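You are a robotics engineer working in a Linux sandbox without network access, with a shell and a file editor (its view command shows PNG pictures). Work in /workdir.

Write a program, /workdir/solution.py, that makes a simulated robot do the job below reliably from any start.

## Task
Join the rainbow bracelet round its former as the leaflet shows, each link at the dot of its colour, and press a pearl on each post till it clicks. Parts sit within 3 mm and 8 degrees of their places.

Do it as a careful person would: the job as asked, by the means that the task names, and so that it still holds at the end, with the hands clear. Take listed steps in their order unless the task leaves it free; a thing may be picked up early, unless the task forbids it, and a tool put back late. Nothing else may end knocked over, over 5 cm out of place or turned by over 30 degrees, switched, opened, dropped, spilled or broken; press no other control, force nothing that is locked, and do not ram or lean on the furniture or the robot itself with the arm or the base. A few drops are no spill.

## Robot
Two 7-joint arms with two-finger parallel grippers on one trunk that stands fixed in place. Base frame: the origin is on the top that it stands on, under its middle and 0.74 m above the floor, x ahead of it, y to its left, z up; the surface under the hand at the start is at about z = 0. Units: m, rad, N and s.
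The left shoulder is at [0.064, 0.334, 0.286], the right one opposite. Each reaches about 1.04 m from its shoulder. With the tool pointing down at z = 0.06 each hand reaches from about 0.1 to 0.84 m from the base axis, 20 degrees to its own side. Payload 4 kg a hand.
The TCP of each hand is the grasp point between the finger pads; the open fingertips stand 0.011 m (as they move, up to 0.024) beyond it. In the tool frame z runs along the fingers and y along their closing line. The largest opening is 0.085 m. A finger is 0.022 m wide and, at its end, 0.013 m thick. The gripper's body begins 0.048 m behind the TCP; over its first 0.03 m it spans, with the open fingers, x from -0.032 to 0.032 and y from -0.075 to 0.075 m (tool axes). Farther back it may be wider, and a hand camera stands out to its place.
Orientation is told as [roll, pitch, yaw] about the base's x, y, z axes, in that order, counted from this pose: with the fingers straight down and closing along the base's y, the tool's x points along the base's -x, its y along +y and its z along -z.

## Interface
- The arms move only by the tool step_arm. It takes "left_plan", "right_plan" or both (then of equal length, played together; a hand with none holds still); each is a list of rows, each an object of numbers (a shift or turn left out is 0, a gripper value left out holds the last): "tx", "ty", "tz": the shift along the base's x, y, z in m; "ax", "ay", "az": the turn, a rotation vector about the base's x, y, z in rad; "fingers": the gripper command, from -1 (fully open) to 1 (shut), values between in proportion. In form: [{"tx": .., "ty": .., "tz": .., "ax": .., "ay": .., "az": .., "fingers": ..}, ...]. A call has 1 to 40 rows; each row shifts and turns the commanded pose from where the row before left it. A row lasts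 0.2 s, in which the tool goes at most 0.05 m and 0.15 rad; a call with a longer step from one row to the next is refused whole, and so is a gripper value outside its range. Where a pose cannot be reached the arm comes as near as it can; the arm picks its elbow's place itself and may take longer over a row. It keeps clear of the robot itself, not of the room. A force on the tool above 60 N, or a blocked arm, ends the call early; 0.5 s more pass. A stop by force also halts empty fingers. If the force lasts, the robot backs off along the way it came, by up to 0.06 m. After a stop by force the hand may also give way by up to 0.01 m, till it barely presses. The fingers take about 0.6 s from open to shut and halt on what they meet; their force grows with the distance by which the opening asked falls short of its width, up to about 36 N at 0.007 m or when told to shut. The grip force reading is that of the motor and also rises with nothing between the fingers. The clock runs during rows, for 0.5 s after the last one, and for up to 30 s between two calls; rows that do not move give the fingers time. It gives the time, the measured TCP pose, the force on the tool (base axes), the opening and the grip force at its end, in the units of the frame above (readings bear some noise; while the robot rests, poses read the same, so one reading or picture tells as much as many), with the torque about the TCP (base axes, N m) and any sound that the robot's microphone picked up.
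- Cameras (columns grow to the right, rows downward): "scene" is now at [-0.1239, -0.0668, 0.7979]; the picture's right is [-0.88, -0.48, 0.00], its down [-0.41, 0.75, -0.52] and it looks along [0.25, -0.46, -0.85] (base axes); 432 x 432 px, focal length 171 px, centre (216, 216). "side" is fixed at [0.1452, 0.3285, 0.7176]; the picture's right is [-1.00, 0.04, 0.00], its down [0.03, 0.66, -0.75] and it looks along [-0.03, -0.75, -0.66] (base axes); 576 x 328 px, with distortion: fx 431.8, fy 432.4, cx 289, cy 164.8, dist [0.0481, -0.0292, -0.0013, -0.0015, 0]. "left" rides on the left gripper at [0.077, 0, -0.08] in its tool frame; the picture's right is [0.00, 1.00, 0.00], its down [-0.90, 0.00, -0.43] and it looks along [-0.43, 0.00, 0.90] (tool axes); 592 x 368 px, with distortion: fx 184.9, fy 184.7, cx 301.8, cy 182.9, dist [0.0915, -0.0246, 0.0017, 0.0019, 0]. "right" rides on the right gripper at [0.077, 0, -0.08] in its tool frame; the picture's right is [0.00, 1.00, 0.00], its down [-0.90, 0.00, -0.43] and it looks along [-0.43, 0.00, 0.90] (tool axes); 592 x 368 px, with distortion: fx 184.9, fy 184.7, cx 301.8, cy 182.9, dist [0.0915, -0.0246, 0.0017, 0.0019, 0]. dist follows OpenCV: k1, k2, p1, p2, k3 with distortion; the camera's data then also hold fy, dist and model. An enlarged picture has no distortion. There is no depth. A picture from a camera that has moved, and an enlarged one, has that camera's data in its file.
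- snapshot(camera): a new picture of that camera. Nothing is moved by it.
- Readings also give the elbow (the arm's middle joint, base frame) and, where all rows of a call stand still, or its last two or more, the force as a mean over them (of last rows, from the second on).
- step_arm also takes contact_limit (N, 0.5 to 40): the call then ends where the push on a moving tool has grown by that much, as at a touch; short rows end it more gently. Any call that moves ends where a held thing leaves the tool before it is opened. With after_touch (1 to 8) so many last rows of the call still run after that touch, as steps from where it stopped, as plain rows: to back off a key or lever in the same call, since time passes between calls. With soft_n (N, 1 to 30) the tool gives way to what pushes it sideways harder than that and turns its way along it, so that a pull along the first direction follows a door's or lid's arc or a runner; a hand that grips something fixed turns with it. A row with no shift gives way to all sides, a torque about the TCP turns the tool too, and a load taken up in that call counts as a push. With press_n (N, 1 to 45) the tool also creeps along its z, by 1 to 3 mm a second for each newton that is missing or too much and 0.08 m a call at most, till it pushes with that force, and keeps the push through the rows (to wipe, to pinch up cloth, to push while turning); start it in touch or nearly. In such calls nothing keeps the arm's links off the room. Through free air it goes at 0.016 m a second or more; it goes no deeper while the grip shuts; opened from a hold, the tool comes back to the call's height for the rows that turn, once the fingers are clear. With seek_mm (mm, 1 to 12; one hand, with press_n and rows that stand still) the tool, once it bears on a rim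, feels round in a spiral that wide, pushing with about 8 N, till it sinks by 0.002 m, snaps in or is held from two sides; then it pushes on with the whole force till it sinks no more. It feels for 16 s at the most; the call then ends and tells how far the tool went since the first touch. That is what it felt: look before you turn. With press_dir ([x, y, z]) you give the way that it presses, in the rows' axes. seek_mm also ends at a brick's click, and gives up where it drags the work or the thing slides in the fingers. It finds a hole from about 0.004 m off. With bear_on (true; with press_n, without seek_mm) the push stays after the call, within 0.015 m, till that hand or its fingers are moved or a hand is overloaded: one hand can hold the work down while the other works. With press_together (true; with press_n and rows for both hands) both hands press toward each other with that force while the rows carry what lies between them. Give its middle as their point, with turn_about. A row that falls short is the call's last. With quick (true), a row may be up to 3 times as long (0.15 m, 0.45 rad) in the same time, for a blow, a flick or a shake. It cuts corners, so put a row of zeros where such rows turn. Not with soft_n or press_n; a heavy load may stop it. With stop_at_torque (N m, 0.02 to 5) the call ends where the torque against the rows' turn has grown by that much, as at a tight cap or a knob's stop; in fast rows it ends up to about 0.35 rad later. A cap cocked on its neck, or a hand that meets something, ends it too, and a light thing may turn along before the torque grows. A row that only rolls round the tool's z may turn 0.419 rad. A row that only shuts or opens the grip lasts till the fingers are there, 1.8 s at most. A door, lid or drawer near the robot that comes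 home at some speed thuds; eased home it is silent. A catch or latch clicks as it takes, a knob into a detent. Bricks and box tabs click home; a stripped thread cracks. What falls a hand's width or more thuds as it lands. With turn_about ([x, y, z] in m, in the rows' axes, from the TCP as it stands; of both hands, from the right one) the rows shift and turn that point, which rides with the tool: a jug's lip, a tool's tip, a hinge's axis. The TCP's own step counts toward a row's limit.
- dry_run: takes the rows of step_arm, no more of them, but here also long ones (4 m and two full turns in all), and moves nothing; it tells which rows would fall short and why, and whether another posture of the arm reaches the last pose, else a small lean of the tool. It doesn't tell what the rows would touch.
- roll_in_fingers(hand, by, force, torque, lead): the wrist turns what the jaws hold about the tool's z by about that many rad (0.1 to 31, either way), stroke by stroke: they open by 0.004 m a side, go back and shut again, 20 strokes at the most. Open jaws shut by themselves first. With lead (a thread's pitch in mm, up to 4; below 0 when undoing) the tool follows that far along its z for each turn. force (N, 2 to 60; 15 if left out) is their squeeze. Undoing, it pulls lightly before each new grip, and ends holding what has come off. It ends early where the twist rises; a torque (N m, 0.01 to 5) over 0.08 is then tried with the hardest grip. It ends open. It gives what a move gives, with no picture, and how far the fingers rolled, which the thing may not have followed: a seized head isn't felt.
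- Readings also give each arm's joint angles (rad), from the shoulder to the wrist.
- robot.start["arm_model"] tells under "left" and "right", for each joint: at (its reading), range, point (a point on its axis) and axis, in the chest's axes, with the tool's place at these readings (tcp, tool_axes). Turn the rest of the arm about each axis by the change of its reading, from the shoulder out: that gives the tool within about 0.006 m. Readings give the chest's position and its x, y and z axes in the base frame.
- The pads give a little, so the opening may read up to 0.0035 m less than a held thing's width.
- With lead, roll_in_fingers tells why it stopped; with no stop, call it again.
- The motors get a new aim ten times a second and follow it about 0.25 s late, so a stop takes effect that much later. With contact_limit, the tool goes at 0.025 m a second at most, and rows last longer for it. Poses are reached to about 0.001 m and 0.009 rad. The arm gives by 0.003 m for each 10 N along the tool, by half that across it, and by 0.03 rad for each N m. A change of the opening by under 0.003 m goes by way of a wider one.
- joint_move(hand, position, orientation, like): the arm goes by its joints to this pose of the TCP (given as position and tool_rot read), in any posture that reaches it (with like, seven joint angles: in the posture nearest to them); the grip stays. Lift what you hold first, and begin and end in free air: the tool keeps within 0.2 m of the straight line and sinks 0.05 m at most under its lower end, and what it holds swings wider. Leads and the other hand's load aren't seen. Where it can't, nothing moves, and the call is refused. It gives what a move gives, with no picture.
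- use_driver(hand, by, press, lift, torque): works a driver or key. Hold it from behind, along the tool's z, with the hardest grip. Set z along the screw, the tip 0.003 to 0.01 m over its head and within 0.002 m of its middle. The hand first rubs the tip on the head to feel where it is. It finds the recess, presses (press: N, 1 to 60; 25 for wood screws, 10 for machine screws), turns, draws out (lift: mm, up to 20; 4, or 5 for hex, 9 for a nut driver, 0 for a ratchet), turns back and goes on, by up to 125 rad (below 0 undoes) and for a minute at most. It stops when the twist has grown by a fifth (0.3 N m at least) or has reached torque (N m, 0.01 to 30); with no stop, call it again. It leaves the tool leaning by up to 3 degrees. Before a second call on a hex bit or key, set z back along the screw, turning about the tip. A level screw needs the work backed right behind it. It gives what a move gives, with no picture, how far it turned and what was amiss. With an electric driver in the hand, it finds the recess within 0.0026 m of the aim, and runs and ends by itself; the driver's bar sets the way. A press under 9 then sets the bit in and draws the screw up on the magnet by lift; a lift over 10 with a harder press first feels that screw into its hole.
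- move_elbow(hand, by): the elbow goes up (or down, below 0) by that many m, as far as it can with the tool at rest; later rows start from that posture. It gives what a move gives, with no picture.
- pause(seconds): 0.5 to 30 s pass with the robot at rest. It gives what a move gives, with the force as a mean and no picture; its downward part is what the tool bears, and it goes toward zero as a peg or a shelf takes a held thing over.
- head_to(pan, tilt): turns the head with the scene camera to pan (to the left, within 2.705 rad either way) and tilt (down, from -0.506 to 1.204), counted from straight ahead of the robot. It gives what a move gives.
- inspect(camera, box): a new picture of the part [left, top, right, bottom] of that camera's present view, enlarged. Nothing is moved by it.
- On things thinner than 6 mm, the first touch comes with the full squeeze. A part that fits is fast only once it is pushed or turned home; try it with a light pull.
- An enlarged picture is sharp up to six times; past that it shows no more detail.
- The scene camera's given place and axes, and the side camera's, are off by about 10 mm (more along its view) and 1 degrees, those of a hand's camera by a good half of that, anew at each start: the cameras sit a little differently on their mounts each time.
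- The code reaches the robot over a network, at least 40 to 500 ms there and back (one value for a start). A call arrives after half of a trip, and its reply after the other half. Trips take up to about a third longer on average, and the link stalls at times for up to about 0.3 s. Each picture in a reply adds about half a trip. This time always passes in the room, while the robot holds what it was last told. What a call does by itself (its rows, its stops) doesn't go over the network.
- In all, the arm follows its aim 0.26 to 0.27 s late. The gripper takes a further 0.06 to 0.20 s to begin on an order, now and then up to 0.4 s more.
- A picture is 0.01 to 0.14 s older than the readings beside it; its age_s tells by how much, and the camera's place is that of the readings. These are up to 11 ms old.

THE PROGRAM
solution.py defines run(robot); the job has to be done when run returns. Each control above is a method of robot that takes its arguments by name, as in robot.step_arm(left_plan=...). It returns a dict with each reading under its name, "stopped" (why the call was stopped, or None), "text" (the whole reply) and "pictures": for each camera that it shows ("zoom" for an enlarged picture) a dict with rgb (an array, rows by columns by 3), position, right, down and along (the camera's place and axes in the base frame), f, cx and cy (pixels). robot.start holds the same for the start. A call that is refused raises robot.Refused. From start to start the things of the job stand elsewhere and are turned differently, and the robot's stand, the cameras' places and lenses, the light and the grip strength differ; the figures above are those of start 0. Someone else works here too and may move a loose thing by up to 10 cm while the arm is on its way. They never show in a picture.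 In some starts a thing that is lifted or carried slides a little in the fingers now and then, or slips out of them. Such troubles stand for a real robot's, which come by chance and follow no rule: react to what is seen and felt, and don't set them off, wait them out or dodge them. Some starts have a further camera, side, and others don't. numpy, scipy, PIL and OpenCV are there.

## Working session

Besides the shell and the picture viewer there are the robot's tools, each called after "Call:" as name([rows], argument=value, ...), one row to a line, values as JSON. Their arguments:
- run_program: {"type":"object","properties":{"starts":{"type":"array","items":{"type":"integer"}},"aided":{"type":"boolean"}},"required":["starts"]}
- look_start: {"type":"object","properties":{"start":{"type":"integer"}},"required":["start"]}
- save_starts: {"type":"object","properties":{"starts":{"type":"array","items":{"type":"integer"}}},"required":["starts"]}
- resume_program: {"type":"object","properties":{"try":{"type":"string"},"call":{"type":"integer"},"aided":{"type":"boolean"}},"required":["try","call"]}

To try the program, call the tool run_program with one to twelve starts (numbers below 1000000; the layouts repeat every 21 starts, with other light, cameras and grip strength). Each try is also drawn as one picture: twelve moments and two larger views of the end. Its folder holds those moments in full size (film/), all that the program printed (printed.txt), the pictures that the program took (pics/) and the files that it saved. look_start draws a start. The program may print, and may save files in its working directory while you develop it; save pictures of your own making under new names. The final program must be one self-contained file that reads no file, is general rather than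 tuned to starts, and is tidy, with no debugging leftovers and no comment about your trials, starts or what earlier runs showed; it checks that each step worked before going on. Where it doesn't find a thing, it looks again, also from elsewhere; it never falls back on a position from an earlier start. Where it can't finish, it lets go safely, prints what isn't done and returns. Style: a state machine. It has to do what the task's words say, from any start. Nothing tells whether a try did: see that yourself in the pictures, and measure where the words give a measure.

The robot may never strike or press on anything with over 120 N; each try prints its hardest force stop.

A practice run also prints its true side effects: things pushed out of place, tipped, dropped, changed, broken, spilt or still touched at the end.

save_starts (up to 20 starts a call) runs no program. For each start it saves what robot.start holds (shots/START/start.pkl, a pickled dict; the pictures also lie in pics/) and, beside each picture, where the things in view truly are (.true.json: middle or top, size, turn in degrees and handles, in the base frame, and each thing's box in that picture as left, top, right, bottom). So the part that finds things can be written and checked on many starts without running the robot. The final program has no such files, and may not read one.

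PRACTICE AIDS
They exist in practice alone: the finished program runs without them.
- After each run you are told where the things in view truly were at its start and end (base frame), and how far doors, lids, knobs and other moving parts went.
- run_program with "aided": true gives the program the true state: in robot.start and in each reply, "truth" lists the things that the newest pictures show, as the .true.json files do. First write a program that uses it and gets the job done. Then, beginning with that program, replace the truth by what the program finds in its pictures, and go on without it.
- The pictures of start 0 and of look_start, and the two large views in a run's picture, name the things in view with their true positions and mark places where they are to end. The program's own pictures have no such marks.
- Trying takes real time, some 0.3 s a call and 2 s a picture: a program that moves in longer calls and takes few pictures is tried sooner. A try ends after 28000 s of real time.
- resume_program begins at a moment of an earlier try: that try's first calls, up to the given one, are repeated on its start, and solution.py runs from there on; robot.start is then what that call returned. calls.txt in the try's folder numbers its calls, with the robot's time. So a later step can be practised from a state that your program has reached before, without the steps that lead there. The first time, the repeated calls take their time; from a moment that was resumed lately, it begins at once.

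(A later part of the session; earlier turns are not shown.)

```bash
cd /workdir && cat dev/src/10_base.py dev/src/50_planner.py && cat dev/t53.py dev/st.py
```

```text
"""Builds the rainbow bracelet on its former and caps each post with a pearl.

The job is a state machine (class Job). One hand does the work, the other is parked. The hand's
camera is calibrated on the former's dots. Every part is located by fitting its shape to the
edges in enlarged pictures: before the pick, again in the fingers, and once more where it was put.
"""
import contextlib
import functools
import itertools
from collections import Counter, namedtuple

import cv2
import numpy as np
from scipy.optimize import least_squares
from scipy.spatial.transform import Rotation

MM = 0.001
DEG = np.pi / 180
UP = np.array([0.0, 0.0, 1.0])

# The kit. Seen from above, the colours run clockwise round the former.
RING_COLOURS = ("red", "orange", "yellow", "green", "blue", "purple")
POST_COLOURS = ("red", "yellow", "blue")
LEAFLET_ORDER = ("blue", "yellow", "orange", "green", "purple")
RING_RADIUS = 36 * MM
CHORD_RADIUS = RING_RADIUS * np.cos(30 * DEG)
DOT_RING, DOT_RADIUS = 52 * MM, 5.5 * MM
DISC_RADIUS, DISC_HEIGHT = 66 * MM, 12.3 * MM
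BOSS_RADIUS, BOSS_HEIGHT = 27.5 * MM, 6 * MM
PIN_HEIGHT = 3 * MM
LINK_HALF_WIDTH, LINK_HEIGHT, TAB_HEIGHT, BODY_ANGLE = 5.95 * MM, 20.7 * MM, 10.5 * MM, 18 * DEG
POST_RADIUS, POST_TIP_RADIUS, POST_HEIGHT, HOLE_RADIUS = 2.5 * MM, 1.5 * MM, 29 * MM, 3 * MM
PEARL_RADIUS, PEARL_HEIGHT, PEARL_HOLE_RADIUS = 6.66 * MM, 11.3 * MM, 2.7 * MM
PEARL_SEAT_HEIGHT, CLICK_TRAVEL = 21.3 * MM, 1.5 * MM
BRACELET_TOP = DISC_HEIGHT + PEARL_SEAT_HEIGHT + PEARL_HEIGHT
FELT_LENGTH, FELT_WIDTH, FELT_HEIGHT = 0.31, 0.05, 5 * MM
LEAFLET_WIDTH, LEAFLET_HEIGHT, LEAFLET_DEPTH, LEAFLET_LEAN = 0.42, 0.265, 0.195, 27 * DEG

# Colour: first hue, last hue (degrees), least saturation.
HUES = {"red": (340, 9, 0.42), "orange": (10, 25, 0.56), "yellow": (39, 62, 0.40), "green": (95, 165, 0.27),
        "blue": (216, 242, 0.36), "purple": (248, 300, 0.26), "wood": (20, 40, 0.32)}


# ---------------------------------------------------------------- poses (4 x 4 matrices)

def rotation(vector):
    return Rotation.from_rotvec(vector).as_matrix()


def pose(position=(0, 0, 0), axes=np.eye(3)):
    matrix = np.eye(4)
    matrix[:3, :3], matrix[:3, 3] = axes, position
    return matrix


def shift(x=0.0, y=0.0, z=0.0):
    return pose((x, y, z))


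def turn(x=0.0, y=0.0, z=0.0):
    return pose(axes=rotation([x, y, z]))


def inverse(matrix):
    return pose(-matrix[:3, :3].T @ matrix[:3, 3], matrix[:3, :3].T)


def apply(matrix, points):
    return np.asarray(points) @ matrix[:3, :3].T + matrix[:3, 3]


def carried(matrices, points):
    """The points under each of many poses."""
    return points @ matrices[:, :3, :3].transpose(0, 2, 1) + matrices[:, None, :3, 3]


def difference(start, end):
    """The shift and the rotation vector that lead from one pose to another, in base axes; also for many pairs."""
    axes = end[..., :3, :3] @ np.swapaxes(start[..., :3, :3], -1, -2)
    skew = axes[..., [2, 0, 1], [1, 2, 0]] - axes[..., [1, 2, 0], [2, 0, 1]]
    angle = np.arctan2(norm(skew), np.einsum("...ii", axes) - 1)
    return end[..., :3, 3] - start[..., :3, 3], unit(skew) * angle[..., None]


def interpolate(start, end, length, angle):
    """Poses after start up to end, at most that length and angle apart."""
    move, spin = difference(start, end)
    count = int(max(1, np.ceil(norm(move) / length), np.ceil(norm(spin) / angle)))
    return [pose(start[:3, 3] + move * k / count, rotation(spin * k / count) @ start[:3, :3])
            for k in range(1, count + 1)]


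def norm(vectors):
    return np.sqrt(np.einsum("...i,...i", vectors, vectors))


def unit(vectors):
    return vectors / (norm(vectors)[..., None] + 1e-12)


def polar(radius, angle, z=0.0):
    radius, angle, z = np.broadcast_arrays(radius, angle, z)
    return np.stack([radius * np.cos(angle), radius * np.sin(angle), z], -1)


def bearing(vector):
    return np.arctan2(vector[1], vector[0])


def wrap(angle):
    return (angle + np.pi) % (2 * np.pi) - np.pi


def tilt(matrix):
    return np.arccos(np.clip(matrix[2, 2], -1, 1))


def outside(a, b):
    """Signed distance to what two shapes have in common, whose faces meet at right angles."""
    return np.sqrt(np.maximum(a, 0) ** 2 + np.maximum(b, 0) ** 2) + np.minimum(np.maximum(a, b), 0)


def prism_distance(flat, z, bottom, top):
    """Signed distance to an upright prism, given the signed distance to its ground plan."""
    return outside(flat, np.maximum(bottom - z, z - top))


def cylinder_distance(points, centre, radius, bottom, top):
    return prism_distance(norm(points[..., :2] - centre[:2]) - radius, points[..., 2], bottom, top)


def box_distance(points, centre, half_sizes):
    x, y, z = np.moveaxis(np.abs(points - centre) - half_sizes, -1, 0)
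    return outside(outside(x, y), z)


def capsule_distance(points, start, end, radius):
    along = np.clip((points - start) @ (end - start) / ((end - start) @ (end - start)), 0, 1)
    return norm(points - start - along[..., None] * (end - start)) - radius


# ---------------------------------------------------------------- shapes of the parts

# A way to hold a part: the closing line, the point held, the width there, how far the fingers' lowest corner
# stays over the foot of the upright part (None: only for a part that has fallen over), how much less good it
# is than the best grip, and by how many mm the fingers may be set aside and higher. Nips hold it with the very
# corner of the pads, where room is scarce: mm up from the point, in from the pad's side, and in from its tip.
Grip = namedtuple("Grip", "axis point width low cost variants nips", defaults=[()])
SHIFTED = ((0, 0), (0, 2), (3.5, 0), (-3.5, 0))


class LinkShape:
    """An arc of the ring. Origin: at its foot, midway between its posts or holes; x points outward."""

    middle = np.array([2.4 * MM, 0, LINK_HEIGHT / 2])
    arc_centre = np.array([-CHORD_RADIUS, 0, 0])
    joints = np.array([[0, -RING_RADIUS / 2, 0], [0, RING_RADIUS / 2, 0]])

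    def __init__(self, has_posts):
        self.has_posts = has_posts
        self.tab = (0.0, TAB_HEIGHT) if has_posts else (TAB_HEIGHT, LINK_HEIGHT)
        self.radii = (RING_RADIUS - LINK_HALF_WIDTH, RING_RADIUS + LINK_HALF_WIDTH)
        self.resting_rolls = np.array([0, -90, 102, 145] if has_posts else [0, -90, 73, 180]) * DEG
        self.fixed_curves = self._fixed_curves()
        self.pieces = self._convex_pieces()
        self.corners = np.concatenate(self.pieces)
        self.core = self._on_arc(RING_RADIUS, np.array([-12, 0, 12]) * DEG, LINK_HEIGHT / 2)
        self.radius = norm(self.corners - self.middle).max()
        length = RING_RADIUS + 2 * LINK_HALF_WIDTH
        across = Grip([1, 0, 0], [3.6 * MM, 0, LINK_HEIGHT], 14.4 * MM, 8.5 * MM, 0.5 * has_posts, SHIFTED)
        by_posts = Grip([0, 1, 0], [0, 0, 21 * MM], RING_RADIUS + 2 * POST_RADIUS, 13 * MM, 0.0, SHIFTED,
                        [(up, inset, inset) for up in (2, 4) for inset in (2.5, 3.2, 4, 5.5)])
        by_low_ends = Grip([0, 1, 0], [0, 0, 7 * MM], length, None, 0.0, SHIFTED)
        by_high_ends = Grip([0, 1, 0], [0, 0, 17 * MM], length, 10.5 * MM, 0.0, SHIFTED)
        by_faces = Grip([0, 0, 1], [RING_RADIUS - CHORD_RADIUS, 0, LINK_HEIGHT / 2], LINK_HEIGHT, None, 0.0, SHIFTED)
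        self.grips = [across, by_faces] + ([by_posts, by_low_ends] if has_posts else [by_high_ends])

    def _on_arc(self, radius, angle, z):
        return self.arc_centre + polar(radius, angle, z)

    def _fixed_curves(self):
        curves = [self._on_arc(radius, np.linspace(-BODY_ANGLE, BODY_ANGLE, 15), z)
                  for radius in self.radii for z in (0, LINK_HEIGHT)]
        step_end = LINK_HEIGHT if self.has_posts else 0.0
        for side, joint in zip((-1, 1), self.joints):
            for z in self.tab:
                curves += [self._on_arc(radius, side * np.linspace(BODY_ANGLE, 30 * DEG, 7), z) for radius in self.radii]
                curves.append(joint + polar(LINK_HALF_WIDTH, side * np.linspace(30, 210, 17) * DEG, z))
            curves += [self._on_arc(np.linspace(*self.radii, 9), side * BODY_ANGLE, z) for z in (step_end, TAB_HEIGHT)]
            curves += [self._on_arc(radius, side * BODY_ANGLE, np.linspace(step_end, TAB_HEIGHT, 9)) for radius in self.radii]
            if not self.has_posts:
                curves += [joint + polar(HOLE_RADIUS, np.linspace(0, 2 * np.pi, 21), z) for z in self.tab]
        return curves

    def _convex_pieces(self):
        def sector(first, last, heights):
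            return np.array([self._on_arc(r, a, z) for r in self.radii for a in (first, last) for z in heights])

        cuts = np.linspace(-BODY_ANGLE, BODY_ANGLE, 4)
        pieces = [sector(a, b, (0, LINK_HEIGHT)) for a, b in zip(cuts, cuts[1:])]
        for side, joint in zip((-1, 1), self.joints):
            end = [joint + polar(LINK_HALF_WIDTH, side * np.linspace(30, 210, 7) * DEG, z) for z in self.tab]
            pieces.append(np.concatenate([sector(side * BODY_ANGLE, side * 30 * DEG, self.tab)] + end))
            if self.has_posts:
                pieces.append(np.concatenate([joint + polar(POST_RADIUS, np.arange(8) * 45 * DEG, z)
                                              for z in (TAB_HEIGHT, POST_HEIGHT)]))
        return pieces

    @property
    def coloured_pieces(self):
        return [piece for piece in self.pieces if piece[:, 2].max() <= LINK_HEIGHT]

    def distance(self, points):
        x, y, z = points[..., 0], np.abs(points[..., 1]), points[..., 2]
        radius, angle = np.hypot(x + CHORD_RADIUS, y), np.arctan2(y, x + CHORD_RADIUS)
        band, from_joint = np.abs(radius - RING_RADIUS) - LINK_HALF_WIDTH, np.hypot(x, y - RING_RADIUS / 2)
        tabs = prism_distance(np.where(angle < 30 * DEG, band, from_joint - LINK_HALF_WIDTH), z, *self.tab)
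        body = prism_distance(np.maximum(band, (angle - BODY_ANGLE) * radius), z, 0, LINK_HEIGHT)
        if self.has_posts:
            return np.minimum(np.minimum(tabs, body), prism_distance(from_joint - POST_RADIUS, z, 0, POST_HEIGHT - MM))
        return np.maximum(np.minimum(tabs, body), HOLE_RADIUS - from_joint)

    def contour(self, eye):
        """The edges seen from eye: points, tangents, and which of them border on the link's colour."""
        def grazes(centre, radius):
            slant = np.arccos(min(radius / norm((eye - centre)[:2]), 1))
            return wrap(bearing(eye - centre) + np.array([-slant, slant]))

        curves, steel = list(self.fixed_curves), []
        curves += [self._on_arc(self.radii[1], angle, np.linspace(0, LINK_HEIGHT, 17) if abs(angle) < BODY_ANGLE else np.linspace(*self.tab, 9))
                   for angle in grazes(self.arc_centre, self.radii[1]) if abs(angle) < 30 * DEG]
        for joint in self.joints:
            curves += [joint + polar(LINK_HALF_WIDTH, angle, np.linspace(*self.tab, 9))
                       for angle in grazes(joint, LINK_HALF_WIDTH) if abs(wrap(angle * np.sign(joint[1]) - 120 * DEG)) < 90 * DEG]
            if self.has_posts:
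                steel += [joint + polar(POST_RADIUS, angle, np.linspace(TAB_HEIGHT, POST_HEIGHT - MM, 13))
                          for angle in grazes(joint, POST_RADIUS)]
                steel.append(joint + polar(POST_TIP_RADIUS, np.linspace(0, 2 * np.pi, 11), POST_HEIGHT))
        points = np.concatenate([(c[1:] + c[:-1]) / 2 for c in curves + steel])
        tangents = unit(np.concatenate([c[1:] - c[:-1] for c in curves + steel]))
        coloured = np.arange(len(points)) < sum(len(c) - 1 for c in curves)
        sight = points[:, None] + unit(eye - points)[:, None] * (np.geomspace(0.6, 50, 24) * MM)[:, None]
        seen = self.distance(sight).min(1) > -0.15 * MM
        return points[seen], tangents[seen], coloured[seen]


class PearlShape:
    """A rounded barrel with its hole below. Origin: the middle of its foot."""

    middle = np.array([0, 0, PEARL_HEIGHT / 2])
    profile = np.array([[4.68, 0], [5.6, 0.7], [6.2, 1.6], [6.56, 3], [6.66, 5], [6.61, 7], [6.4, 8.2], [5.95, 9.2],
                        [5.2, 10.1], [4.27, 10.7], [2.54, 11.15], [0, 11.3]]) * MM
    core = middle + polar(4.3 * MM, np.arange(6) * 60 * DEG)
    radius = 8 * MM
    grips = [Grip([0, 1, 0], [0, 0, 6 * MM], 2 * PEARL_RADIUS, 1.8 * MM, 0.0, ((0, 0), (0, 1.2), (2, 0), (-2, 0)),
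                  [(-0.4, 3, 1.5), (-0.4, 2.6, 1.4)])]

    def __init__(self):
        self.corners = np.concatenate([polar(r, np.arange(12) * 30 * DEG, z) for r, z in self.profile])

    def distance(self, points):
        rounding = 2.5 * MM
        return cylinder_distance(points, np.zeros(2), PEARL_RADIUS - rounding, rounding, PEARL_HEIGHT - rounding) - rounding

    def farthest(self, directions):
        """The point that stands out most in each direction."""
        support = np.stack([norm(directions[:, :2]), directions[:, 2]], 1) @ self.profile.T
        radius, z = self.profile[support.argmax(1)].T
        return polar(radius, np.arctan2(directions[:, 1], directions[:, 0]), z)

    def contour(self, eye):
        sight = unit(eye - self.middle)
        across = unit(np.cross(sight, UP + [1e-3, 0, 0]))
        angles = np.arange(60)[:, None] * 6 * DEG
        normals = np.cos(angles) * across + np.sin(angles) * np.cross(sight, across)
        points, tangents = self.farthest(normals), np.cross(normals, sight)
        if sight[2] < -0.3:
            points = np.vstack([points, polar(PEARL_HOLE_RADIUS, angles[::4, 0])])
            tangents = np.vstack([tangents, polar(1.0, angles[::4, 0] + 90 * DEG)])
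        return points, tangents, np.zeros(len(points), bool)


POST_LINK, HOLE_LINK, PEARL = LinkShape(True), LinkShape(False), PearlShape()


def shape_of(kind):
    return PEARL if kind == "pearl" else POST_LINK if kind in POST_COLOURS else HOLE_LINK


def dot_places(former):
    return apply(former, polar(DOT_RING, -60 * DEG * np.arange(6)))


def seat_of(former, colour):
    return former @ turn(z=-60 * DEG * RING_COLOURS.index(colour)) @ shift(x=CHORD_RADIUS)


def pearl_seats(former):
    return [former @ pose(polar(RING_RADIUS, (30 - 60 * post) * DEG, PEARL_SEAT_HEIGHT)) for post in range(6)]


def resting(shape, place, floor):
    """The pose, moved up or down so that the part stands on a floor of that height."""
    return shift(z=floor - apply(place, shape.corners)[:, 2].min()) @ place


# ---------------------------------------------------------------- planning

PLAY = 8 * MM  # By so much the fingers open wider than a part.
LEAST_GAP, TRAVEL_GAP = 1.0 * MM, 12 * MM
CHANGE_COST, MOST_POSES, UPRIGHT = 1.0, 1000, 25 * DEG
LEANS, YAWS, FINE_YAWS = np.arange(-60, 61, 10) * DEG, np.arange(12) * 30 * DEG, np.arange(72) * 5 * DEG
TOUCH_LEANS, TOUCH_OFFSETS = np.outer((-1, 1), (1, 7.5, 15, 22.5, 30, 37.5)).ravel() * DEG, np.array([0, 4, 7, 8.5]) * MM
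PUSH_LEANS = np.array([0, -20, 20, -38, 38, -55, 55]) * DEG

# The fingers on a part: the grip, the tool's pose, the part's pose in the tool frame, the cost, and the posture.
Hold = namedtuple("Hold", "grip tool held cost joints", defaults=[None])
< truncated lines 318-471 >
...       return None
        return Transfer(hand, part, grasps[best // len(goals)], goals[best % len(goals)], joints[best], costs[best])

    def stopovers(self, hand, part, seats):
        """Goals on free spots of the table, from which the hand can bring the part to its seat with a new grip."""
        options = [hold._replace(tool=shift(z=seat.drop) @ hold.tool, cost=hold.cost + seat.cost)
                   for seat in seats[:3] for hold in holds(part.shape, seat.pose)]
        grips, tools, _, costs, _ = zip(*options)
        costs = self.assess(hand, part, np.array(tools), np.array([grip.width for grip in grips]), PLAY, np.array(costs))[0]
        chosen = []
        for k in np.argsort(costs):
            if np.isfinite(costs[k]) and all(np.abs(tools[k] - tools[other])[:3, :3].max() > 0.3 for other in chosen):
                chosen.append(k)
        places = [pose(spot, rotation(yaw * UP)) for spot in self.scene.free_spots(part) for yaw in YAWS]
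        totals, each = np.full(len(places), np.inf), np.ones(len(places))
        for k in chosen[:3] if places else ():
            picks = np.array(places) @ inverse(options[k].held)
            totals = np.minimum(totals, self.assess(hand, part, picks, each * grips[k].width, PLAY, each * costs[k])[0])
        return [Goal(places[k], 0.0, totals[k], False) for k in np.argsort(totals)[:60] if np.isfinite(totals[k])]

    def rightings(self, hand, part):
        """Goals on free spots where a fallen part, let go, settles on its foot.

        Dearer ones leave it on its side, such that the hand can next take it from its top end, or as it is.
        """
        shape, goals = part.shape, []
        spots = np.array([pose(spot, rotation(yaw * UP)) for spot in self.scene.free_spots(part)[:3] for yaw in YAWS])
        rolls = [(askew * DEG, 3 + 0.08 * askew) for askew in ((0, 12, 22, 30) if shape is PEARL else (0, 10))]
        rolls += [(90 * DEG, 6), (105 * DEG, 6.3)] + [(np.pi, 12)] * int(tilt(part.pose) > 150 * DEG)
        for (roll, cost), sign in itertools.product(rolls, (-1, 1)) if len(spots) else ():
            lying, costs = resting(shape, turn(y=sign * roll), 0.0), np.full(len(spots), float(cost))
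            if 45 * DEG < roll < 135 * DEG:
                hold = min(holds(shape, lying), key=lambda hold: hold.cost + 5 * abs(hold.held[2, 2] + np.cos(roll - 50 * DEG)))
                costs = self.assess(hand, part, spots @ hold.tool, np.full(len(spots), hold.grip.width), PLAY, costs)[0]
            goals += [Goal(spots[k] @ lying, drop, costs[k] + 200 * drop, False)
                      for k in np.flatnonzero(np.isfinite(costs)) for drop in (0.5 * MM, 3.5 * MM)]
        return goals

    def choose(self, hands, parts, seats):
        """The best next move toward one of the seats: straight there, or to where the part can be gripped anew.

        The first of the hands is at work; the other costs more, as they have to change places.
        """
        grasps = functools.lru_cache(maxsize=None)(self.grasps)
        upright = [part for part in parts if tilt(part.pose) < UPRIGHT]

        def moves():
            for hand, part in itertools.product(hands, upright):
                yield self.transfer(hand, part, grasps(hand, part), seats), CHANGE_COST * (hand is not hands[0])
            for part, last in itertools.product(upright[:2], hands):
                stopovers = self.stopovers(last, part, seats)
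                for first in hands:
                    changes = (first is not hands[0]) + (last is not first)
                    yield self.transfer(first, part, grasps(first, part), stopovers), CHANGE_COST * changes + 0.5 + 2 * part.stopovers
            for hand, part in itertools.product(hands, parts):
                if part not in upright:
                    yield self.transfer(hand, part, grasps(hand, part), self.rightings(hand, part)), CHANGE_COST * (hand is not hands[0])

        best, least, content = None, np.inf, 2.0
        for move, extra in moves():
            if move and move.cost + extra < least:
                best, least = move, move.cost + extra
            content += 1.0 / len(parts)
            if least < content:
                break
        return best

    def sweep(self, hands, part, tools, strokes, prior):
        """The best of these ways for the shut fingers, each from a pose along a stroke; None if none is free."""
        options = []
        for hand in hands:
            costs = np.array(prior)
            for share in (1, 0.5, 0) if strokes.any() else (0,):
                moved = tools.copy()
                moved[:, :3, 3] += share * strokes
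                costs, joints = self.assess(hand, part, moved, np.zeros(len(tools)), 0.0, costs, LEAST_GAP * strokes.any())
            costs += 0.2 * np.abs(joints - hand.joints).max(1) + 3 * CHANGE_COST * (hand is not hands[0])
            best = costs.argmin()
            options.append(Sweep(hand, tools[best], strokes[best], joints[best], costs[best]))
        return min((option for option in options if np.isfinite(option.cost)), key=lambda option: option.cost, default=None)

    def touch(self, hands, part, stroke=np.zeros(3)):
        """The best way for the shut fingertips to bear on a part's top, all along a stroke."""
        corners, tools, prior = apply(part.pose, part.shape.corners), [], []
        for yaw, lean in itertools.product(FINE_YAWS, TOUCH_LEANS):
            axes = tool_axes(yaw, lean)
            local = (corners - part.middle) @ axes
            contact = local[local[:, 2] < local[:, 2].min() + (0.1 if part.shape is PEARL else 1.5) * MM].mean(0)
            ahead = unit(stroke @ axes * [1, 1, 0]) if stroke.any() else np.array([np.sign(lean), 0, 0])
            for offset in TOUCH_OFFSETS:
                tools.append(pose(part.middle, axes) @ shift(*contact + offset * ahead - tip_reach(0.0) * UP))
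                # Fingertips that lean against the stroke would squeeze the part out the other way.
                prior.append(2 * abs(lean) + 100 * offset + 10 * max(-axes[:, 2] @ unit(stroke), 0))
        sweep = self.sweep(hands, part, np.array(tools), np.tile(stroke, (len(tools), 1)), prior)
        if sweep is None:
            raise Hindered(f"the fingertips can't get at the {part.kind} part")
        return sweep

    def push(self, hands, part):
        """The best way for the shut fingertips to push a part from behind to more room; None if there is none."""
        corners, tips = apply(part.pose, part.shape.corners), hand_surface(0.0)[0][hand_surface(0.0)[1] == 0]
        floor, top, options = corners[:, 2].min(), corners[:, 2].max(), []
        for (stroke, gain), yaw, lean in itertools.product(self.strokes(part, (15, 30, 45))[:36], YAWS, PUSH_LEANS):
            axes, ahead = tool_axes(yaw + bearing(stroke), lean), unit(stroke)
            points, aside = tips @ axes.T, np.cross(UP, ahead)
            for height in floor + np.array([0.2, 0.45]) * (top - floor) if gain > 0.02 else ():
                level = points[points[:, 2] - points[:, 2].min() + height < top + 2 * MM]
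                front = level[level @ ahead > (level @ ahead).max() - 3 * MM] @ aside
                place = (ahead * ((corners @ ahead).min() - (level @ ahead).max() - 2.5 * MM)
                         + aside * (part.middle @ aside - front.mean()) + UP * (height - points[:, 2].min()))
                options.append((pose(place, axes), stroke + 2.5 * MM * ahead, 2 * (np.ptp(front) < 10 * MM) + abs(lean) - 15 * gain))
        return self.sweep(hands, part, *map(np.array, zip(*options))) if options else None

    def strokes(self, part, lengths):
        """Level ways (of these lengths in mm) for a part in a corner, with the room that it gains on each; the best first."""
        strokes = np.vstack([np.zeros(3), *polar(np.array(lengths)[:, None] * MM, FINE_YAWS[::3])])
        body = apply(part.pose, part.shape.corners) + 1.5 * MM * UP
        ways = body + strokes[:, None, None] * np.linspace(0.2, 1, 5)[:, None, None]
        blocked = self.scene.low_distance(ways, 5 * MM, part).min((1, 2)) < -1.5 * MM
        round_about = part.middle + 3 * MM * UP + polar(part.shape.radius + np.array([5, 12, 20])[:, None] * MM, YAWS).reshape(-1, 3)
        low = (self.scene.low_distance(round_about + strokes[:, None], 5 * MM, part) > 0).mean(1)
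        room = low + 5 * np.minimum(self.scene.tall_distance(part.middle + strokes), 0.1)
        return sorted(zip(strokes[1:], (room - room[0] - blocked)[1:]), key=lambda stroke: -stroke[1])

    def way_to_look(self, hand, target, distance, radius, slant, unlike):
        """A way to where the camera sees a target of that radius at a slant, turned unlike earlier poses; or None."""
        ray = np.array([-np.sin(18 * DEG), 0, np.cos(18 * DEG)])
        turns = list(itertools.product(np.arange(12) * 30 * DEG, np.array([-20, 0, -40, 15, -60]) * DEG, (1.0, 1.3)))
        tools = np.array([pose(target, tool_axes(yaw, lean)) @ shift(*-(hand.camera_on_tool[:3, 3] + ray * distance * farther))
                          for yaw, lean, farther in turns])
        joints, cost = hand.arm.solve(tools)
        eyes = carried(tools, hand.camera_on_tool[None, :3, 3])
        rim = target + polar(radius, np.arange(8) * 45 * DEG)
        hidden = 1 - self.scene.in_sight(eyes, np.vstack([rim, [target] * 4]), hand).mean(1)
        cost += 6 * hidden + [(0.8 + 3 * slant) * abs(lean + 18 * DEG + slant) + 3 * (farther - 1) for _, lean, farther in turns]
        cost += 0.3 * np.abs(joints - hand.joints).max(1)
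        for tool in unlike:
            cost += 4 * np.maximum(1 - Rotation.from_matrix(tools[:, :3, :3] @ tool[:3, :3].T).magnitude() / (70 * DEG), 0)
        cost[(self.scene.travel_gaps(hand, joints) < TRAVEL_GAP) | (hidden > 0.6)] = np.inf
        for best in np.argsort(cost)[:min(4, np.isfinite(cost).sum())]:
            with contextlib.suppress(Hindered):
                return self.route(hand, joints[best])
        return None

    def route(self, hand, goal_joints, load=NO_LOAD):
        """Postures on a free way to the given one; from each to the next all joints move evenly."""
        ends = np.array([hand.joints, goal_joints])
        end_tools, end_gaps = hand.arm.forward(ends)[0], self.scene.travel_gaps(hand, ends, load)

        def clear(joints):
            away = norm(hand.arm.forward(joints)[0][:, None, :3, 3] - end_tools[:, :3, 3])
            needed = np.minimum((end_gaps - 2 * MM + 0.1 * away).min(1), TRAVEL_GAP)
            return self.scene.travel_gaps(hand, joints, load) >= needed

        def detours():
            tools = [shift(z=height) @ tool for tool in end_tools for height in (0.02, 0.05, 0.1, 0.2, 0.3)]
            tools += [tool @ shift(z=-back) for tool in end_tools for back in (0.06, 0.15)]
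            seeds = list(np.repeat(ends, 5, axis=0)) + list(np.repeat(ends, 2, axis=0))
            for share in (0.0, 0.25, 0.5, 0.75, 1.0):
                seed, place = np.array([1 - share, share]) @ ends, np.array([1 - share, share]) @ end_tools[:, :3, 3]
                for twist, height, aside in itertools.product({0.0, share, 1.0}, (0.01, 0.08, 0.2, 0.33),
                                                              [np.zeros(3), *polar([0.06, 0.14] * 4, np.arange(8) * 45 * DEG)]):
                    seeds.append(np.r_[seed[:6], np.array([1 - twist, twist]) @ ends[:, 6]])
                    tools.append(pose(place + aside + height * UP, hand.arm.forward(seeds[-1][None])[0][0, :3, :3]))
            joints, reached = hand.arm.follow(np.array(tools), seeds)
            return joints[reached & clear(joints)]

        @functools.lru_cache(maxsize=None)
        def passable(a, b):
            return clear(np.linspace(nodes[a], nodes[b], int(np.abs(nodes[b] - nodes[a]).max() / 0.02) + 2)).all()

        nodes = ends
        if not passable(0, 1):
            nodes = np.vstack([ends, detours()])
        tips = hand.arm.forward(nodes)[0][:, :3, 3]
        turns, moves = np.abs(nodes[:, None] - nodes).max(2), norm(tips[:, None] - tips)
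        legs = turns + 2 * moves + 0.2 * (turns > 0)
        # A load is carried low, so that it has not far to fall.
        climb = 15 * bool(len(load)) * np.maximum(tips[:, 2] - end_tools[:, 2, 3].max(), 0)
        lengths = legs[0][:, None] + legs + legs[1] + np.maximum.outer(climb, climb)
        first, last = (clear(np.linspace(end, nodes, 8).reshape(-1, 7)).reshape(8, -1).all(0) for end in ends)
        lengths[~np.outer(first, last)] = np.inf
        ways = np.argsort(lengths, axis=None)[:np.isfinite(lengths).sum()]
        for way in ways[np.unique(np.geomspace(1, len(ways), 400).astype(int)) - 1] if len(ways) else ():
            a, b = divmod(way, len(nodes))
            if passable(0, a) and passable(b, 1) and passable(a, b):
                return [joints for m, n in ((0, a), (a, b), (b, 1)) if m != n
                        for joints in np.linspace(nodes[m], nodes[n], int(max(turns[m, n] / 1.6, moves[m, n] / 0.22)) + 2)[1:]]
        raise Hindered("there is no free way")
from st import *
import time
def rep(job,part):
    t=time.time(); g=[len(job.planner.grasps(h,part)) for h in job.hands]; r=job.planner.push(job.hands,part)
    print(np.round(part.middle*1e3),'grasps',g,*(['none'] if r is None else [r.hand.side,show(r.tool),np.round(r.stroke*1e3),f'cost {r.cost:.1f}']),f'{time.time()-t:.1f}s')
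for t in (822.4,883,957.1,1100,1300):
    job=job_at('035',64,t,'drag'); rep(job,job.part)
job=job_at('035',60,851.4); g=job.scene.links['green']; g.pose=pose((.1215,-.2938,.0125),rotation(UP*-119.9*DEG)); rep(job,g); g.examined=True
t=job.planner.choose(job.hands,[g],job.seats()); print(t and (t.hand.side,t.goal.is_seat,t.cost))
job=job_at('035',63,1206.8,'drag'); p=job.part; sc=job.scene
for xy,z in (((.06+.047,-.36),0),((.06,-.33+.048),0),((.02,-.29),0),((.155,-.269+.023),.0183),((.155+.049,-.269),.0123),((.155-.035,-.269-.035),.0123),((.155-.062,-.269-.038),0),((.05,-.04),0)):
    p.pose=resting(PEARL,pose((*xy,0))@turn(z=1)@turn(y=85*DEG)@shift(*-PEARL.middle),z); rep(job,p)
"""rebuild a Job from a logged state"""
from off import *
from devtrace import show
def job_at(run,start,time,name=None):
    D=pickle.load(open(f'/workdir/runs/{run}_start{start}/data.pkl','rb'))
    st=[s for s in D['states'] if s['time']>=time-.06 and (name is None or s['name']==name)][0]
    job=Job(FakeRobot(start%21)); sc=job.scene; sc.former,sc.leaflet,sc.felt=st['former'],st['leaflet'],st.get('felt')
    for p,(k,T,se,cl) in zip(sc.parts,st['parts']): p.pose,p.seated,p.clicked=T,se,cl
    sc.bare_table=[s['bare'] for s in D['states'] if s['bare'] is not None and s['time']<=st['time']][-1]
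    job.hands.sort(key=lambda h:h.side!=st['side'])
    for h in job.hands: h.readings[h.side+'_joint angles']=st['joints'][h.side]; h.readings[h.side+'_opening']=st['opening'][h.side]
    job.step=st['step'] and Step(*st['step']); job.part=st['part'] is not None and sc.parts[st['part']]
    return job
```

```bash
cd /workdir && sed -n 1,170p dev/src/50_planner.py
```

```text
# ---------------------------------------------------------------- planning

PLAY = 8 * MM  # By so much the fingers open wider than a part.
LEAST_GAP, TRAVEL_GAP = 1.0 * MM, 12 * MM
CHANGE_COST, MOST_POSES, UPRIGHT = 1.0, 1000, 25 * DEG
LEANS, YAWS, FINE_YAWS = np.arange(-60, 61, 10) * DEG, np.arange(12) * 30 * DEG, np.arange(72) * 5 * DEG
TOUCH_LEANS, TOUCH_OFFSETS = np.outer((-1, 1), (1, 7.5, 15, 22.5, 30, 37.5)).ravel() * DEG, np.array([0, 4, 7, 8.5]) * MM
PUSH_LEANS = np.array([0, -20, 20, -38, 38, -55, 55]) * DEG

# The fingers on a part: the grip, the tool's pose, the part's pose in the tool frame, the cost, and the posture.
Hold = namedtuple("Hold", "grip tool held cost joints", defaults=[None])
# Where a part goes, how far over that it is let go, what it costs, and whether that is its seat in the bracelet.
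Goal = namedtuple("Goal", "pose drop cost is_seat")
# A way to move a part, with the posture over the goal.
Transfer = namedtuple("Transfer", "hand part hold goal joints cost")
# A way for the shut fingers: from the tool's pose along a level stroke, with the posture over its beginning.
Sweep = namedtuple("Sweep", "hand tool stroke joints cost")


def holds(shape, place):
    """All the ways to close the fingers on a part that lies in that pose."""
    upright, floor = tilt(place) < UPRIGHT, apply(place, shape.corners)[:, 2].min()
    for grip, spin in itertools.product(shape.grips, YAWS if shape is PEARL else YAWS[::6]):
        spun = place @ turn(*spin * np.roll(grip.axis, 1))
        closing, point, reach = spun[:3, :3] @ grip.axis, apply(place, grip.point), tip_reach(grip.width)
        if abs(closing[2]) > 0.35 or (upright and grip.low is None):
            continue
        down = unit(closing * closing[2] - UP)
        side = np.cross(closing, down)
        depth = grip.point[2] - grip.low if upright else min(point[2] - floor - 1.6 * MM, 6 * MM)
        for lean in LEANS:
            axes, options = np.column_stack([side, closing, down]) @ rotation([0, -lean, 0]), []
            sign, slope = np.copysign(1, lean), np.tan(abs(lean)) + 1e-6
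            for aside, higher in grip.variants:
                # The pad's lowest corner goes where the pad's width, at the level of the point, is centred on it.
                level = depth - higher * MM
                behind, ahead = level * slope, min(level / slope, 2 * PAD_HALF_WIDTH / np.cos(lean) - level * slope)
                corner = point + level * down + side * (sign * (ahead - behind) / 2 + aside * MM)
                options.append((corner - axes @ [sign * PAD_HALF_WIDTH, 0, reach], 0.12 * (abs(aside) + 2 * higher)))
            for (up, inset, deep), edge in itertools.product(np.reshape(grip.nips, (-1, 3)) * MM, (-1, 1)):
                tcp = point + up * place[:3, 2] - axes @ [edge * (PAD_HALF_WIDTH - inset), 0, reach - deep]
                if (tcp + axes @ [sign * PAD_HALF_WIDTH, 0, reach])[2] > floor + 0.7 * MM:
                    options.append((tcp, 1.0 + 3 * MM / inset))
            for tcp, cost in options:
                tool = pose(tcp, axes)
                held = inverse(tool) @ (spun if shape is PEARL else place)
                if upright or shape.distance(apply(inverse(held), hand_surface(grip.width + 3 * MM)[0])).min() > 1.1 * MM:
                    yield Hold(grip, tool, held, grip.cost + cost + 0.4 * abs(lean + 25 * DEG))


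def raised(tools, height):
    return tools + np.multiply.outer(height, shift(z=1) - np.eye(4))


def distinct(rows):
    """The first of each group of rows that are equal when rounded, and each row's group."""
    _, first, groups = np.unique(np.round(rows) + 0.0, axis=0, return_index=True, return_inverse=True)
    return first, groups.ravel()


class Planner:
    """Chooses grips, viewpoints and ways that keep clear of all that the scene holds."""

    def __init__(self, scene):
        self.scene = scene
        self.shunned = []  # Working poses in which something went wrong.

    def hover(self, hand, tool, load=NO_LOAD):
        """The pose, raised to where the hand and its load (points in the tool frame) may travel."""
        centres, radii = laden_balls(hand.opening, load)
        lowest = (apply(tool, centres)[:, 2] - np.maximum(radii - KEEP_OFF, 0)).min()
        over_former = norm((tool[:3, 3] - self.scene.centre)[:2]) < DISC_RADIUS + 0.06
        level = (BRACELET_TOP if over_former else POST_HEIGHT + FELT_HEIGHT) + TRAVEL_GAP + 2 * MM
        return shift(z=max(level - lowest, 0)) @ tool

    def roomy(self, hand, tool, opening, load=NO_LOAD):
        """The pose, or one close beside it, in which hand and load are well off the tall things, also with that opening."""
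        asides = np.vstack([np.zeros(3), *polar(np.array([4, 8, 14, 22, 32])[:, None] * MM, YAWS)])
        tools = np.array([shift(*aside) @ tool for aside in asides])
        gaps = np.min([self.scene.tall_gaps(hand, tools, width, load) for width in (hand.opening, opening)], axis=0)
        return tools[(np.minimum(gaps, 7 * MM) - 0.1 * norm(asides)).argmax()]

    def travel(self, hand, way, load=NO_LOAD):
        """Take the arm through the postures of a way; where it strays from them, the rest is planned anew."""
        for _ in range(4):
            if all(hand.swing(joints) for joints in way):
                return
            miss, spin = difference(hand.pose, hand.arm.forward(way[-1][None])[0][0])
            if norm(miss) < 4 * MM and norm(spin) < 0.04:
                return
            way = self.route(hand, way[-1], load)
        raise Hindered("the arm keeps straying from its way")

    def travel_over(self, hand, tool, joints, load=NO_LOAD):
        """Take the hand to the hover over a working pose, in a posture like the given one."""
        over = self.roomy(hand, self.hover(hand, tool, load), hand.opening, load)
        self.travel(hand, self.route(hand, hand.arm.follow(over[None], joints[None])[0][0], load), load)

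    def way_out(self, hand, tool, load=NO_LOAD, straight=np.inf):
        """The poses that lead from a working pose to where the hand may travel: so far straight up, then to more room."""
        over = self.hover(hand, tool, load)
        return [shift(z=min(straight, over[2, 3] - tool[2, 3])) @ tool, self.roomy(hand, over, hand.opening, load)]

    def postures(self, hand, tools):
        """For each pose the posture a little over it, its cost, and the arm's gap; poses that are much alike share them."""
        first, same = distinct(tools[:, :3].reshape(-1, 12) / np.tile([0.1, 0.1, 0.1, 0.02], 3))
        below, cost = hand.arm.solve(tools[first])
        above, reached = hand.arm.follow(raised(tools[first], 50 * MM), below)
        gaps = np.minimum(self.scene.arm_gaps(hand, below), self.scene.arm_gaps(hand, above))
        return above[same], np.where(reached, cost, np.inf)[same], gaps[same]

    def assess(self, hand, part, tools, widths, play, prior, spare=0.0):
        """The cost of each working pose on top of its prior cost, and the posture a little over it.

        The fingers open from the widths by the play. The cost is infinite where the pose can't be taken,
        or where many others promise more. spare: by how much the gaps may be narrower than usual.
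        """
        first, same = distinct(np.c_[tools[:, :3].reshape(-1, 12), widths] / (0.1 * MM))
        tools, widths, least = tools[first], widths[first], LEAST_GAP - spare
        promise, (low, tall) = np.full(len(tools), np.inf), np.full((2, len(tools)), np.inf)
        np.minimum.at(promise, same, prior)
        tips = tools[:, 2, 3] + tools[:, 2, 2] * tip_reach(widths) - np.abs(tools[:, 2, 0]) * PAD_HALF_WIDTH
        free = (tools[:, 2, 2] < -0.4) & (tips > least)
        for width, more, height in itertools.product(np.unique(widths), (0, play), (0, 50 * MM)):
            chosen = free & (widths == width)
            tall[chosen] = np.minimum(tall[chosen], self.scene.tall_gaps(hand, raised(tools[chosen], height), width + more))
            free &= tall > least - spare
        free[np.argsort(np.where(free, promise, np.inf))[MOST_POSES:]] = False
        for width, height in itertools.product(np.unique(widths), (0, 8 * MM, 20 * MM)):
            chosen = free & (widths == width)
            low[chosen] = np.minimum(low[chosen], self.scene.low_gaps(raised(tools[chosen], height), width + play, part))
            free &= low > least
        cost, joints = np.full(len(tools), np.inf), np.zeros((len(tools), 7))
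        if free.any():
            joints[free], posture, arm = self.postures(hand, tools[free])
            gap = np.minimum(tall[free], arm)
            tight = np.exp(-low[free] / (2 * MM)) + np.exp(-gap / (10 * MM)) + np.exp(-gap / (2.5 * MM))
            cost[free] = np.where(arm > least, posture + 1.2 * tight, np.inf)
        for tool in self.shunned:
            cost += 1.5 * (norm(tools[:, :3, 3] - tool[:3, 3]) < 20 * MM) * (np.abs(tools - tool)[:, :3, :3].max((1, 2)) < 0.25)
        return prior + cost[same], joints[same]

    def grasps(self, hand, part):
        """The holds that the hand can take, each with its whole cost and its posture."""
        options = list(holds(part.shape, part.pose))
        if not options:
            return []
        grips, tools, _, costs, _ = zip(*options)
        costs, postures = self.assess(hand, part, np.array(tools), np.array([grip.width for grip in grips]), PLAY, np.array(costs))
        costs += 0.08 * np.abs(postures - hand.joints).max(1)
        return [hold._replace(cost=cost, joints=joints) for hold, cost, joints in zip(options, costs, postures) if np.isfinite(cost)]

    def transfer(self, hand, part, grasps, goals, spare=0.0):
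        """The best way to bring a part to one of the goals with one of the grasps; None if there is none."""
        if not grasps or not goals:
            return None
        places = np.array([shift(z=goal.drop) @ goal.pose for goal in goals])
        puts = (places @ np.array([inverse(hold.held) for hold in grasps])[:, None]).reshape(-1, 4, 4)
        widths, starts = (np.repeat(values, len(goals), 0) for values in zip(*[(hold.grip.width, hold.joints) for hold in grasps]))
        prior = np.add.outer([hold.cost for hold in grasps], [goal.cost for goal in goals]).ravel()
        costs, joints = self.assess(hand, part, puts, widths, PLAY, prior, spare)
        costs += 0.2 * np.abs(joints - starts).max(1)
        best = costs.argmin()
        if np.isinf(costs[best]):
            return None
        return Transfer(hand, part, grasps[best // len(goals)], goals[best % len(goals)], joints[best], costs[best])

    def stopovers(self, hand, part, seats):
```

```bash
cd /workdir && cat dev/src/40_scene.py dev/src/25_arm.py
```

```text
# ---------------------------------------------------------------- what stands on the table

class Part:
    """A link or a pearl. Its pose is None while its place isn't known."""

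    def __init__(self, kind, place=None):
        self.kind, self.shape, self.pose = kind, shape_of(kind), place
        self.seated = self.clicked = self.examined = False
        self.stopovers = 0

    @property
    def middle(self):
        return apply(self.pose, self.shape.middle)

    def hides(self, points, eye):
        """Which points lie behind this part, as seen from the eye."""
        rays, covered = unit(eye - points), np.zeros(len(points), bool)
        along = ((self.middle - points) * rays).sum(1)
        near = norm(points + rays * along[:, None] - self.middle) < self.shape.radius
        steps = np.maximum(along[near, None] + np.linspace(-1, 1, 25) * self.shape.radius, 0.6 * MM)
        sight = apply(inverse(self.pose), points[near, None] + rays[near, None] * steps[..., None])
        covered[near] = self.shape.distance(sight).min(1) < -0.1 * MM
        return covered


class Scene:
    """All that is known to be in the way, as signed distances."""

    def __init__(self, hands):
        self.hands, self.former, self.leaflet, self.felt = hands, None, None, None
        self.links = {colour: Part(colour) for colour in RING_COLOURS}
        self.pearls = [Part("pearl") for _ in RING_COLOURS]
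        self.parts = [*self.links.values(), *self.pearls]
        self.bare_table = np.zeros((0, 3))

    @property
    def known_parts(self):
        return [part for part in self.parts if part.pose is not None]

    @property
    def centre(self):
        return self.former[:3, 3]

    @property
    def table(self):
        """The table's height, as the working hand's camera tells it."""
        return self.former[2, 3] - DISC_HEIGHT

    def missing(self, kind):
        return [part for part in self.parts if part.kind == kind and part.pose is None]

    def forget_loose_parts(self):
        for part in self.parts:
            if not part.seated:
                part.pose = None

    def note_felt(self):
        """The felt pad lies under the row of pearls, as long as none has been taken."""
        row = np.array([pearl.middle for pearl in self.pearls if pearl.pose is not None and not pearl.seated])
        if self.felt is None and len(row) == len(self.pearls):
            along = np.linalg.svd(row - row.mean(0))[2][0]
            self.felt = pose((*row.mean(0)[:2], self.table), rotation(bearing(along) * UP))

    def seat(self, part):
        """Where a part of the bracelet ought to sit."""
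        if part.shape is PEARL:
            return min(pearl_seats(self.former), key=lambda seat: norm(seat[:3, 3] - part.middle))
        return seat_of(self.former, part.kind)

    def post_near(self, point):
        """The tip of the seated post that is nearest to a point."""
        tips = np.vstack([apply(link.pose, POST_LINK.joints + POST_HEIGHT * UP)
                          for link in self.links.values() if link.seated and link.shape is POST_LINK])
        return tips[norm((tips - point)[:, :2]).argmin()]

    def on_posts(self, kind, seat):
        """The seat of a part that goes over posts, moved to where these posts stand."""
        if kind in POST_COLOURS:
            return seat
        holes = apply(seat, np.zeros((1, 3)) if kind == "pearl" else HOLE_LINK.joints)
        tips = np.array([self.post_near(hole) for hole in holes])
        yaw = 0.0 if kind == "pearl" else bearing(tips[1] - tips[0]) - bearing(holes[1] - holes[0])
        return pose((*tips.mean(0)[:2], seat[2, 3]), rotation(yaw * UP) @ seat[:3, :3])

    def free_spots(self, part):
        """A few places on the bare table, well apart, where a part can be put down and picked up again."""
        spots = self.bare_table[self.tall_distance(self.bare_table + 0.03 * UP) > 0.05]
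        for other in self.known_parts:
            if other is not part:
                spots = spots[norm(spots - other.middle) > 0.07]
        roomy = np.minimum(self.tall_distance(spots + 0.15 * UP), 0.12)
        chosen = []
        for spot in spots[np.argsort(0.2 * norm(spots - self.centre) + 0.2 * norm(spots - part.middle) - roomy)]:
            if all(norm(spot - other) > 0.06 for other in chosen):
                chosen.append(spot)
        return chosen[:7]

    def robot_distance(self, points, mover=None):
        """To the mast, to both arms' feet and shoulders, and to the arm that is parked while the mover works."""
        gaps = [cylinder_distance(points, np.zeros(2), 0.057, 0, 0.045),
                box_distance(points, np.array([0, 0, 0.068]), np.array([0.083, 0.035, 0.038])),
                capsule_distance(points, np.array([0.035, 0, 0.09]), np.array([-0.16, 0, 0.72]), 0.025),
                norm(points - [-0.16, 0, 0.78]) - 0.12]
        for hand in self.hands:
            gaps += [capsule_distance(points, hand.arm.foot + 0.05 * UP, hand.arm.shoulder * UP + hand.arm.foot, 0.046),
                     cylinder_distance(points, hand.arm.shoulder, 0.044, 0, 0.05), norm(points - hand.arm.shoulder) - 0.06,
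                     box_distance(points, hand.arm.foot + [-0.04, 0, 0.06], np.array([0.03, 0.04, 0.06]))]
            if hand is not mover:
                gaps.append(capsule_distance(points, hand.arm.shoulder, hand.arm.parked_elbow, 0.056))
        return np.min(gaps, axis=0)

    def leaflet_distance(self, points):
        """To the leaflet on its stand; as long as it hasn't been found, it may be anywhere."""
        if self.leaflet is None:
            return points[..., 2] - LEAFLET_HEIGHT
        local, sizes = apply(inverse(self.leaflet), points), np.array([LEAFLET_DEPTH, LEAFLET_WIDTH, LEAFLET_HEIGHT])
        before_face = local[..., 2] * np.sin(LEAFLET_LEAN) - local[..., 0] * np.cos(LEAFLET_LEAN)
        return np.maximum(before_face, box_distance(local, sizes * [0.5, 0, 0.5], sizes / 2))

    def tall_distance(self, points, mover=None):
        return np.minimum(self.robot_distance(points, mover), self.leaflet_distance(points) - 8 * MM)

    def felt_distance(self, points):
        return box_distance(apply(inverse(self.felt), points), np.zeros(3), np.array([FELT_LENGTH / 2, FELT_WIDTH / 2, FELT_HEIGHT]))

    def low_distance(self, points, reach, without=None):
        """To the table, the former and the parts within reach of the points; to the felt, unless the part left out is on it."""
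        gaps = np.minimum(points[..., 2], cylinder_distance(points, self.centre, DISC_RADIUS, 0, self.former[2, 3]))
        gaps = np.minimum(gaps, cylinder_distance(points, self.centre, BOSS_RADIUS, 0, self.former[2, 3] + BOSS_HEIGHT))
        if self.felt is not None and without is not None and self.felt_distance(without.middle * [1, 1, 0]) > 0:
            gaps = np.minimum(gaps, self.felt_distance(points))
        for part in self.known_parts:
            near = norm(points - part.middle) < part.shape.radius + np.minimum(gaps, reach)
            if part is not without and near.any():
                gaps[near] = np.minimum(gaps[near], part.shape.distance(apply(inverse(part.pose), points[near])))
        return gaps

    def has_room(self, shape, place):
        """Whether a part could lie in that pose without cutting into something else."""
        return self.low_distance(apply(place, shape.core), MM).min() > -MM

    def headroom(self, points):
        """To the layer in which loose parts may stand, and to the bracelet."""
        gaps = points[..., 2] - POST_HEIGHT - FELT_HEIGHT
        if self.former is None:
            return gaps
        return np.minimum(gaps, cylinder_distance(points, self.centre, DISC_RADIUS, 0, BRACELET_TOP))

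    def arm_gaps(self, hand, joints):
        """How far the upper arm and the forearm are from everything, in each posture."""
        _, points, _ = hand.arm.forward(joints)
        shoulder, elbow, wrist = points[:, [1]], points[:, [3]], points[:, [5]]
        balls = np.hstack([shoulder + (elbow - shoulder) * np.linspace(0.45, 1, 6)[:, None],
                           elbow + (wrist - elbow) * np.linspace(0.15, 1, 6)[:, None]])
        return np.minimum(self.tall_distance(balls, hand), self.headroom(balls)).min(1) - 0.06

    def low_gaps(self, tools, opening, without):
        """How far the hand is from the low things, in each pose."""
        centres, radii = hand_surface(round(opening, 4))
        return (self.low_distance(carried(tools, centres), radii + 10 * MM, without) - radii).min(1)

    def tall_gaps(self, hand, tools, opening, load=NO_LOAD):
        """How far the hand and its load are from the tall things, in each pose."""
        centres, radii = laden_balls(opening, load)
        return (self.tall_distance(carried(tools, centres), hand) - radii).min(1)

    def travel_gaps(self, hand, joints, load=NO_LOAD):
        """How far the arm, its hand and the load are from everything, in each posture."""
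        centres, radii = laden_balls(hand.opening, load)
        points = carried(hand.arm.forward(joints)[0], centres)
        gaps = np.minimum(self.tall_distance(points, hand) - radii, self.headroom(points) - np.maximum(radii - KEEP_OFF, 0))
        return np.minimum(gaps.min(1), self.arm_gaps(hand, joints))

    def in_sight(self, eyes, points, mover=None):
        """Whether neither the robot nor the leaflet stands between eyes and points."""
        eyes, points = np.broadcast_arrays(eyes, points)
        lines = points[..., None, :] + (eyes - points)[..., None, :] * np.linspace(0.02, 0.8, 30)[:, None]
        gaps = self.robot_distance(lines, mover)
        if self.leaflet is not None:
            gaps = np.minimum(gaps, self.leaflet_distance(lines))
        return gaps.min(-1) > 0


# ---------------------------------------------------------------- the arm's kinematics

PARKED = (-2.2, 0.5, 0, 1.5, 0, 1.1)  # Swung back and outward; the last joint may stand as it likes.


class Arm:
    """Forward and inverse kinematics of one arm, for many postures at once."""

    def __init__(self, model, chest):
        self.known = np.array(model["at"])
        self.low, self.high = np.array(model["range"]).T
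        frames = [chest @ pose(point, Rotation.align_vectors([axis], [UP])[0].as_matrix())
                  for point, axis in zip(model["point"], model["axis"])]
        frames.append(chest @ pose(model["tcp"], Rotation.from_matrix(np.array(model["tool_axes"]).T).as_matrix()))
        self.first, self.links = frames[0], [inverse(a) @ b for a, b in zip(frames, frames[1:])]
        x, y = frames[0][:2, 3]
        self.foot, self.shoulder = np.array([x + 4.2 * MM, y + np.copysign(3 * MM, y), 0]), np.array([x, y, frames[1][2, 3]])
        self.fan = np.array([[azimuth, 0.5, 0, 1.5, 0, 1.1, 0] for azimuth in np.linspace(-3, 3, 25)])
        self.fan_tips = self.forward(self.fan)[0][:, :3, 3]
        self.parked_elbow = self.forward(np.array([[*PARKED, 0]]))[1][0, 3]

    def forward(self, joints):
        """The tool's poses, and a point and the axis of each joint."""
        columns, points, hinges = np.repeat(self.first.T[..., None], len(joints), 2), [], []
        for angles, link in zip((joints - self.known).T, self.links):
            x, y, z, origin = columns
            points.append(origin[:3])
            hinges.append(z[:3])
            cos, sin = np.cos(angles), np.sin(angles)
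            columns = np.tensordot(link.T, [cos * x + sin * y, cos * y - sin * x, z, origin], 1)
        return columns.T, np.moveaxis(points, 2, 0), np.moveaxis(hinges, 2, 0)

    def slack(self, joints):
        """How far each joint is from its stops; the elbow's stop when stretched is counted as farther."""
        return np.minimum(joints - self.low + [0, 0, 0, 0.1, 0, 0, 0], self.high - joints)

    def follow(self, tools, joints, rounds=25, free=0):
        """Postures near the given ones that reach the poses, elbow high and off the stops; and which do."""
        joints = np.array(joints, float)
        for step in range(rounds):
            reached, points, hinges = self.forward(joints)
            error = np.hstack(difference(reached, tools)) * [1, 1, 1, 0.3, 0.3, 0.3]
            slope = np.concatenate([np.cross(hinges, reached[:, None, :3, 3] - points), 0.3 * hinges], 2)
            crowded = np.maximum(0.45 - self.slack(joints), 0) * np.sign(self.low + self.high - 2 * joints)
            wish = (0.8 * crowded * (step >= free) - 0.12 * joints * [0, 0, 1, 0, 0, 0, 0]) * (step < rounds - 4)
            wanted = error - np.einsum("nij,ni->nj", slope, wish)
            gram = slope.transpose(0, 2, 1) @ slope + 1e-4 * np.eye(6)
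            change = wish + (slope @ np.linalg.solve(gram, wanted[..., None]))[..., 0]
            joints += change * np.minimum(1, 0.6 / (np.abs(change).max(1, keepdims=True) + 1e-9))
            if step < free:
                joints[:, 6] = wrap(joints[:, 6])
                joints[:, :6] = np.clip(joints[:, :6], self.low[:6] + 0.05, self.high[:6] - 0.05)
            else:
                joints = np.clip(joints, self.low + 0.05, self.high - 0.05)
        return joints, norm(error) < 0.5 * MM

    def solve(self, tools):
        """The most natural posture for each pose, and its cost: high behind the robot, infinite out of reach."""
        wrists = tools[:, :3, 3] - 0.31 * tools[:, :3, 2]
        seeds = self.fan[norm(wrists[:, None, :2] - self.fan_tips[:, :2]).argmin(1)]
        seeds = np.concatenate([seeds + [0, 0, 0, 0, roll, 0, 0] for roll in (0, 1.4, -1.4)])
        joints, reached = self.follow(np.tile(tools, (3, 1, 1)), seeds, rounds=45, free=15)
        cost = (3 * np.maximum(0.45 - self.slack(joints), 0).sum(1) + 0.4 * np.abs(joints[:, 2]) + 0.1 * np.abs(joints[:, 4])
                + np.maximum(0.4 - np.abs(joints[:, 5]), 0))
        cost = np.where(reached & (np.abs(joints[:, 2]) < 1.5), cost, np.inf).reshape(3, -1)
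        cost += 25 * np.maximum(self.foot[0] - 0.05 - wrists[:, 0], 0)
        return joints.reshape(3, -1, 7)[cost.argmin(0), np.arange(len(tools))], cost.min(0)
```

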